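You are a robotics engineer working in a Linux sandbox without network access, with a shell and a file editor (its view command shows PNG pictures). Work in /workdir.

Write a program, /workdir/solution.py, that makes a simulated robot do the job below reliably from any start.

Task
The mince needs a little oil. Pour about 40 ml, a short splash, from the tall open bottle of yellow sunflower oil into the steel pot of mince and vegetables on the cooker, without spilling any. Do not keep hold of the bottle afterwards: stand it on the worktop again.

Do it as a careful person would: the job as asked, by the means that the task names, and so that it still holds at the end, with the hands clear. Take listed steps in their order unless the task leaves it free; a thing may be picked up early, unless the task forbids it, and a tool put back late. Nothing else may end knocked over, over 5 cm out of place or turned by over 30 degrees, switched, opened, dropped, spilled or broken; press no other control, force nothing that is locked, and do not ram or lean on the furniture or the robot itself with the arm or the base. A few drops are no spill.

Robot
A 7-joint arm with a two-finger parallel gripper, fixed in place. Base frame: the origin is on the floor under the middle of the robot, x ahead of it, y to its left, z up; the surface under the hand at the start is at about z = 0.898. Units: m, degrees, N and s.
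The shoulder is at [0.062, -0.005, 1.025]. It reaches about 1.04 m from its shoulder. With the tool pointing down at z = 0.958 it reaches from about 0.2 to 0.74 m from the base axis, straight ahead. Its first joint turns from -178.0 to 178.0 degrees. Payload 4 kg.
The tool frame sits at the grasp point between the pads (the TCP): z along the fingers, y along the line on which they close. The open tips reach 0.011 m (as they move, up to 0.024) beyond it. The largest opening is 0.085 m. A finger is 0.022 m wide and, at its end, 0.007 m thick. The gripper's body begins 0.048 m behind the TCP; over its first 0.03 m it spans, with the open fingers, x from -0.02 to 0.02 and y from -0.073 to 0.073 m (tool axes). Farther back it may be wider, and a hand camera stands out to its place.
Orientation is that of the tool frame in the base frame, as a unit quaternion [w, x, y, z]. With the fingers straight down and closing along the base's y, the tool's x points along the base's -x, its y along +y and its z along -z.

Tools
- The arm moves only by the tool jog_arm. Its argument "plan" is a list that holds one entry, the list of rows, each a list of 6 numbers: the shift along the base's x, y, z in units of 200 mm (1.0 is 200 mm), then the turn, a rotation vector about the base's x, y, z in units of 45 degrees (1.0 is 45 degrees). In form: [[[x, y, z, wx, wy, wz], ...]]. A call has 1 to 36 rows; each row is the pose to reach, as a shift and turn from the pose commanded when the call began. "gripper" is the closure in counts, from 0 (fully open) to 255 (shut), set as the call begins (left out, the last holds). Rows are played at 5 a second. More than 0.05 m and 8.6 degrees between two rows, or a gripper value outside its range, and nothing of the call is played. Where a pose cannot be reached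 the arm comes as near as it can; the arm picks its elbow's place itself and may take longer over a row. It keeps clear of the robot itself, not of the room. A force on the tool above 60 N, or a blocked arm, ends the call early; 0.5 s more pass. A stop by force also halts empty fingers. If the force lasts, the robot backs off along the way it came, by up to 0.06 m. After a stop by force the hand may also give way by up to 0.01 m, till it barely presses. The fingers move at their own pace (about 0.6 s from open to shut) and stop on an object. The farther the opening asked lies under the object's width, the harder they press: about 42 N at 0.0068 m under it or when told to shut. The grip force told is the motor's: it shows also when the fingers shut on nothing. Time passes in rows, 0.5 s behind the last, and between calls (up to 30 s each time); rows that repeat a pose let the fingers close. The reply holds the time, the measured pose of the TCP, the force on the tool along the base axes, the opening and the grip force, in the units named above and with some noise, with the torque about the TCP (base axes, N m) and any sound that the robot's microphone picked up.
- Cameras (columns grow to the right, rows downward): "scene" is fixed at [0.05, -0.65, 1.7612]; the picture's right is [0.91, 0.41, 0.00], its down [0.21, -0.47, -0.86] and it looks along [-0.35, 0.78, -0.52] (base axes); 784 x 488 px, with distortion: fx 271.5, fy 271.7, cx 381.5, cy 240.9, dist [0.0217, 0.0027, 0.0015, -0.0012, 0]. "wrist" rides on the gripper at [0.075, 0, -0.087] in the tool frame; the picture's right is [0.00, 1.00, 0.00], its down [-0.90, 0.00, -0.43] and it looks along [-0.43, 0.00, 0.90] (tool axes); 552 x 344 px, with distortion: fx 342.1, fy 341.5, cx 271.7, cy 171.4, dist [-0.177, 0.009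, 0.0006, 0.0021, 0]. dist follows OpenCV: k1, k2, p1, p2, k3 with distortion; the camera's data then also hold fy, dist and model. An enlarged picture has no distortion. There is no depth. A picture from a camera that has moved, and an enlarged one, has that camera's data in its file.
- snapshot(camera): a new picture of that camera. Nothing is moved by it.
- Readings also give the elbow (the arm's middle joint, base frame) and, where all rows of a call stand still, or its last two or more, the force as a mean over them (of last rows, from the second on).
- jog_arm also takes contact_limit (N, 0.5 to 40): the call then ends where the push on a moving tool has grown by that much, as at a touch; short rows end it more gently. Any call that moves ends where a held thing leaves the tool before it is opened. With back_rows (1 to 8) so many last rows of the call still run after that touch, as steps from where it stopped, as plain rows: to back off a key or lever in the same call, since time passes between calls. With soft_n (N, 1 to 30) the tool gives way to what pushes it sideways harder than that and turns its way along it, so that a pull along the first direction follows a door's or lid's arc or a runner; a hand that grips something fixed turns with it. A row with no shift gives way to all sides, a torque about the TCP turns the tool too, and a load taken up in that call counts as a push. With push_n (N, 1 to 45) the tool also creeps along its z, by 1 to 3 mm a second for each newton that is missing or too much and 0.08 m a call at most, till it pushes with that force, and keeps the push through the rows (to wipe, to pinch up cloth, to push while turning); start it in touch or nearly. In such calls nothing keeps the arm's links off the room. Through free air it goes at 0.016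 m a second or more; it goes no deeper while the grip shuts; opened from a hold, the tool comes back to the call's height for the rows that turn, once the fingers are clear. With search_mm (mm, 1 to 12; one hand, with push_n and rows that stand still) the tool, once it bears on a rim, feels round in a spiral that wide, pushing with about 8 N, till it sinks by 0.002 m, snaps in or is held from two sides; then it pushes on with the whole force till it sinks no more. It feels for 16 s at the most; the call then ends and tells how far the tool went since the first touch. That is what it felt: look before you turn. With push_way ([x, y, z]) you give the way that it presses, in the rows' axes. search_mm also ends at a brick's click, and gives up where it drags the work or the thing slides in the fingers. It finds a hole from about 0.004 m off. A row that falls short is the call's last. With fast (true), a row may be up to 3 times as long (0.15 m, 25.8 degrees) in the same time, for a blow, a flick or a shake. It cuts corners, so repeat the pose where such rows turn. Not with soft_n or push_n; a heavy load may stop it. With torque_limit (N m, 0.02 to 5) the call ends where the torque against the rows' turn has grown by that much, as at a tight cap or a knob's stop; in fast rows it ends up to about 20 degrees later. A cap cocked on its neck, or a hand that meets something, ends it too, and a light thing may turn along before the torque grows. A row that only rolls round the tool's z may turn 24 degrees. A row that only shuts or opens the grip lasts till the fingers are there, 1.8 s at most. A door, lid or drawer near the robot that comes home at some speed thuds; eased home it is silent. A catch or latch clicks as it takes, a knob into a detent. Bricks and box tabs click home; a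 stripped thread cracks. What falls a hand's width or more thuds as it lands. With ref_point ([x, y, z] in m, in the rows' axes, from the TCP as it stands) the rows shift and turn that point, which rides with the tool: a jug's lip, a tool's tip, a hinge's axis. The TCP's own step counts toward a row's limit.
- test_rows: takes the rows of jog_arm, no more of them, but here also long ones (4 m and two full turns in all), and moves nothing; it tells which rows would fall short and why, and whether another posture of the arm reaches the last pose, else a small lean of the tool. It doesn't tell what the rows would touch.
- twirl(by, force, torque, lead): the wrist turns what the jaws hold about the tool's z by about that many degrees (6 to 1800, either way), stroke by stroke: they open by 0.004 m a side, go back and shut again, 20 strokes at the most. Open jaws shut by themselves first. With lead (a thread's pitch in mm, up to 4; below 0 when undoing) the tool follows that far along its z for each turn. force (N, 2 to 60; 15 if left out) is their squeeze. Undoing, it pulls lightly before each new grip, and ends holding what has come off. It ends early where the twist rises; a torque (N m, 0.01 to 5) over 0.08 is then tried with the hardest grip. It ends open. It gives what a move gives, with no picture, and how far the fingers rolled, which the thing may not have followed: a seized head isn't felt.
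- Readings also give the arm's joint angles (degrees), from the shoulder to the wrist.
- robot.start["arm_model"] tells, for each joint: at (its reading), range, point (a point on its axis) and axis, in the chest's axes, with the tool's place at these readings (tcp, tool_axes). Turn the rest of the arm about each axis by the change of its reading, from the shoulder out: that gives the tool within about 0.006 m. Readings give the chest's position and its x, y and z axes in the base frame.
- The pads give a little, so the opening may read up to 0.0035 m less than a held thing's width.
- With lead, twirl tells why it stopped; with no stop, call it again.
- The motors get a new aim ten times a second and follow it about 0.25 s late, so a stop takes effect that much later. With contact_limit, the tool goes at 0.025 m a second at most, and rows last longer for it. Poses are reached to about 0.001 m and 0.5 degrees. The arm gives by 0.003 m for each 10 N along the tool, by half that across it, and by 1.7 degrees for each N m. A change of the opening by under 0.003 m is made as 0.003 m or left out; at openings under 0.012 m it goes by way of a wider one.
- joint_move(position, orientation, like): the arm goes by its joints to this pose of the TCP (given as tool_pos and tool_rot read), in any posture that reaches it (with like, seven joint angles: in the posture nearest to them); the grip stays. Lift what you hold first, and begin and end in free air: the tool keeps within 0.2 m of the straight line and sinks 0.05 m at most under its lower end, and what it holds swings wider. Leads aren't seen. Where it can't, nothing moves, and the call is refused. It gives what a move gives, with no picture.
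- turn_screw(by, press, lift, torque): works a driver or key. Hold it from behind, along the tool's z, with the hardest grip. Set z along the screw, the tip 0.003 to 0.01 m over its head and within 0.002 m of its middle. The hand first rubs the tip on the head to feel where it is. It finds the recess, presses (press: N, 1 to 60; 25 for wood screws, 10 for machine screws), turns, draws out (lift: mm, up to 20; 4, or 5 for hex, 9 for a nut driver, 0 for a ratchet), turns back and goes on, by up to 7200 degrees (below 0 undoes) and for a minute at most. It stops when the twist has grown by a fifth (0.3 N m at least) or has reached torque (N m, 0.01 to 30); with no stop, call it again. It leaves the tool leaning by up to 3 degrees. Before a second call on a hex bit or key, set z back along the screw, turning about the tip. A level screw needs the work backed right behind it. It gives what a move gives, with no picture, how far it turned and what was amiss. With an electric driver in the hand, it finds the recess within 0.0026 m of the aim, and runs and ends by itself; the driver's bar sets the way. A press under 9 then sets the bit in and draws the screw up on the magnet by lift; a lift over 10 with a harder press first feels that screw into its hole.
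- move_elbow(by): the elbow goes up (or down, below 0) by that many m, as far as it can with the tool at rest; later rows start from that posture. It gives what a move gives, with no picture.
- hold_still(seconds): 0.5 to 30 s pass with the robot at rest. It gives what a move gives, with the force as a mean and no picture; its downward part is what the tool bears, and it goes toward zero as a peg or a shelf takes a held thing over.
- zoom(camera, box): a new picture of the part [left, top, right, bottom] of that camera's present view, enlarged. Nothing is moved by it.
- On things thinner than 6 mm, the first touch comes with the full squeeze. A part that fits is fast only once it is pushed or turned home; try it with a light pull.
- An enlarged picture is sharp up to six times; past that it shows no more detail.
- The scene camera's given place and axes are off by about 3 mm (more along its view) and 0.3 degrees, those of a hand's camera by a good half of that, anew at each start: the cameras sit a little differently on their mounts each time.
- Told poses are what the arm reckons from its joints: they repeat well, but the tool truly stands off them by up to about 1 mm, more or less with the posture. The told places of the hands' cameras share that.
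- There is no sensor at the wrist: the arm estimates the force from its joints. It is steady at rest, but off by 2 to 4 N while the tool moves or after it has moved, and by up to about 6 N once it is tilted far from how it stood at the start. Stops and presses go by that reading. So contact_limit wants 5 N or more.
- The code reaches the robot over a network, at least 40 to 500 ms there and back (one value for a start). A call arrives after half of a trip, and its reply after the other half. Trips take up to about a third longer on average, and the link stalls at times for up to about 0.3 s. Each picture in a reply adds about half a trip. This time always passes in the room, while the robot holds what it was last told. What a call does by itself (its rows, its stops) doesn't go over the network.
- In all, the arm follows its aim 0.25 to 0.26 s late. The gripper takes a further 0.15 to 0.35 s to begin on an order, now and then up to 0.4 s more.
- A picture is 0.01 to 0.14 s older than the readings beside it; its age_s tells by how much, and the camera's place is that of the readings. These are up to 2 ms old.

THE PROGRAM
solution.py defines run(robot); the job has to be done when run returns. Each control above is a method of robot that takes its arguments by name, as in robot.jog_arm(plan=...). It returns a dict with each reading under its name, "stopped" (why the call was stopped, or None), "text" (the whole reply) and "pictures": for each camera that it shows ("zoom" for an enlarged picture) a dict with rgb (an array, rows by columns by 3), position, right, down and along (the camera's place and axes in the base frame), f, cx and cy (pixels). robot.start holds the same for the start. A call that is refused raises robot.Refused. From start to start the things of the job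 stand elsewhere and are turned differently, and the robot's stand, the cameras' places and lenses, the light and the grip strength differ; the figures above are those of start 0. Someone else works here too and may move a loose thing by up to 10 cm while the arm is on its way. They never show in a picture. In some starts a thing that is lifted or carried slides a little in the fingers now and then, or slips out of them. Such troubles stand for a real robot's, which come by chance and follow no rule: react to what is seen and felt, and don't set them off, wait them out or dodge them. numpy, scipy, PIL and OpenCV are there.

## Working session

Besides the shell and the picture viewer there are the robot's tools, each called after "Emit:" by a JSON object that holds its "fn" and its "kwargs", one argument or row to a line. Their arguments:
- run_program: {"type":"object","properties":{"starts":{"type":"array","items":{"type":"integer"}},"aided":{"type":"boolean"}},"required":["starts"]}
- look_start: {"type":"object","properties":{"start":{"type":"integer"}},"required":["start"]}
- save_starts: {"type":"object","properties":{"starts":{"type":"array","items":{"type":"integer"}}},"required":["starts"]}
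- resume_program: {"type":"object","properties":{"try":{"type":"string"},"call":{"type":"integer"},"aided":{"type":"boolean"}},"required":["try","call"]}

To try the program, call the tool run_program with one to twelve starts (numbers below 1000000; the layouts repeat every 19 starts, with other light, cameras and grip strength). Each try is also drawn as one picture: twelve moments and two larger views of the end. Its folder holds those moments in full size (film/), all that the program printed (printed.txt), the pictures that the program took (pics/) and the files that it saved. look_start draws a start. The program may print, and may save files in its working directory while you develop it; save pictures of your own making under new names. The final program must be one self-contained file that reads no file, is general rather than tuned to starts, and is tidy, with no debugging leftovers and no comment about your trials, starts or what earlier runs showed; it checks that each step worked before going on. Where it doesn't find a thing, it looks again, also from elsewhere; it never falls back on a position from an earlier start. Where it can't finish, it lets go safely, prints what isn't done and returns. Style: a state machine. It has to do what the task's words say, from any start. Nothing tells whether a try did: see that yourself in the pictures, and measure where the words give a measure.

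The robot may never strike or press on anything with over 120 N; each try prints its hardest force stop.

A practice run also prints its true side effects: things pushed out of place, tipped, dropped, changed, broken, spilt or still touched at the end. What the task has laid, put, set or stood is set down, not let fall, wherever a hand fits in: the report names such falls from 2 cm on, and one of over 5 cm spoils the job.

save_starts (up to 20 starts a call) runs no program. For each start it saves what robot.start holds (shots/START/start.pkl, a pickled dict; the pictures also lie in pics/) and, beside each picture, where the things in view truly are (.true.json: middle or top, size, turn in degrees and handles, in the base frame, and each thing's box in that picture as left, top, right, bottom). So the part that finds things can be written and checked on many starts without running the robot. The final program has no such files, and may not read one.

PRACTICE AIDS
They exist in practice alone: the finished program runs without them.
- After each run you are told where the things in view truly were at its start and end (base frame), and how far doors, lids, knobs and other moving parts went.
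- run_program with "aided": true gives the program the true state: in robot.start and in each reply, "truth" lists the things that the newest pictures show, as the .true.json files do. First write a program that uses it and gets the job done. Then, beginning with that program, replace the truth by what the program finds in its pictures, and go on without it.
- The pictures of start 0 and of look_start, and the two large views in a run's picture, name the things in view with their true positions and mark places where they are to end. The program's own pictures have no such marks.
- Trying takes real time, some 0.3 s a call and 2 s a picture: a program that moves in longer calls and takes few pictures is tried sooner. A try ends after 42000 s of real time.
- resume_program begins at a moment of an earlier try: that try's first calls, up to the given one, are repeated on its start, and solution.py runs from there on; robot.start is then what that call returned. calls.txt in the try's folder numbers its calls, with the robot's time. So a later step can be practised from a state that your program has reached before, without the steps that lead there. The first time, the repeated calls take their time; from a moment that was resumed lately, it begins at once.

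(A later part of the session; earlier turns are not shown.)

View /workdir/dev/grip_150.png

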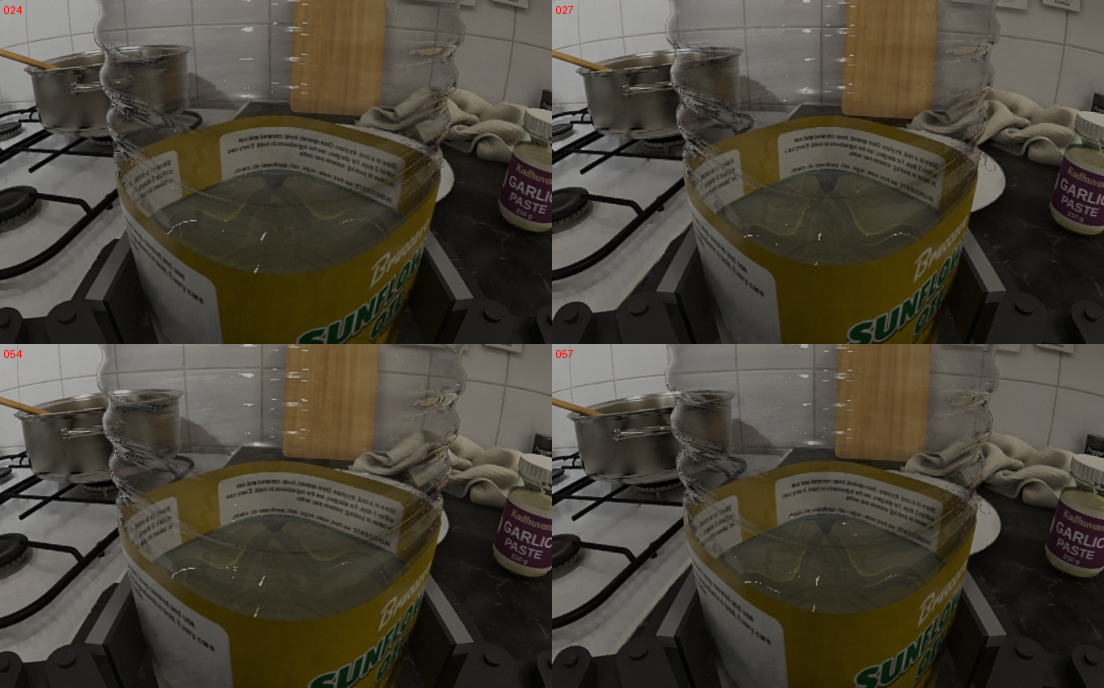

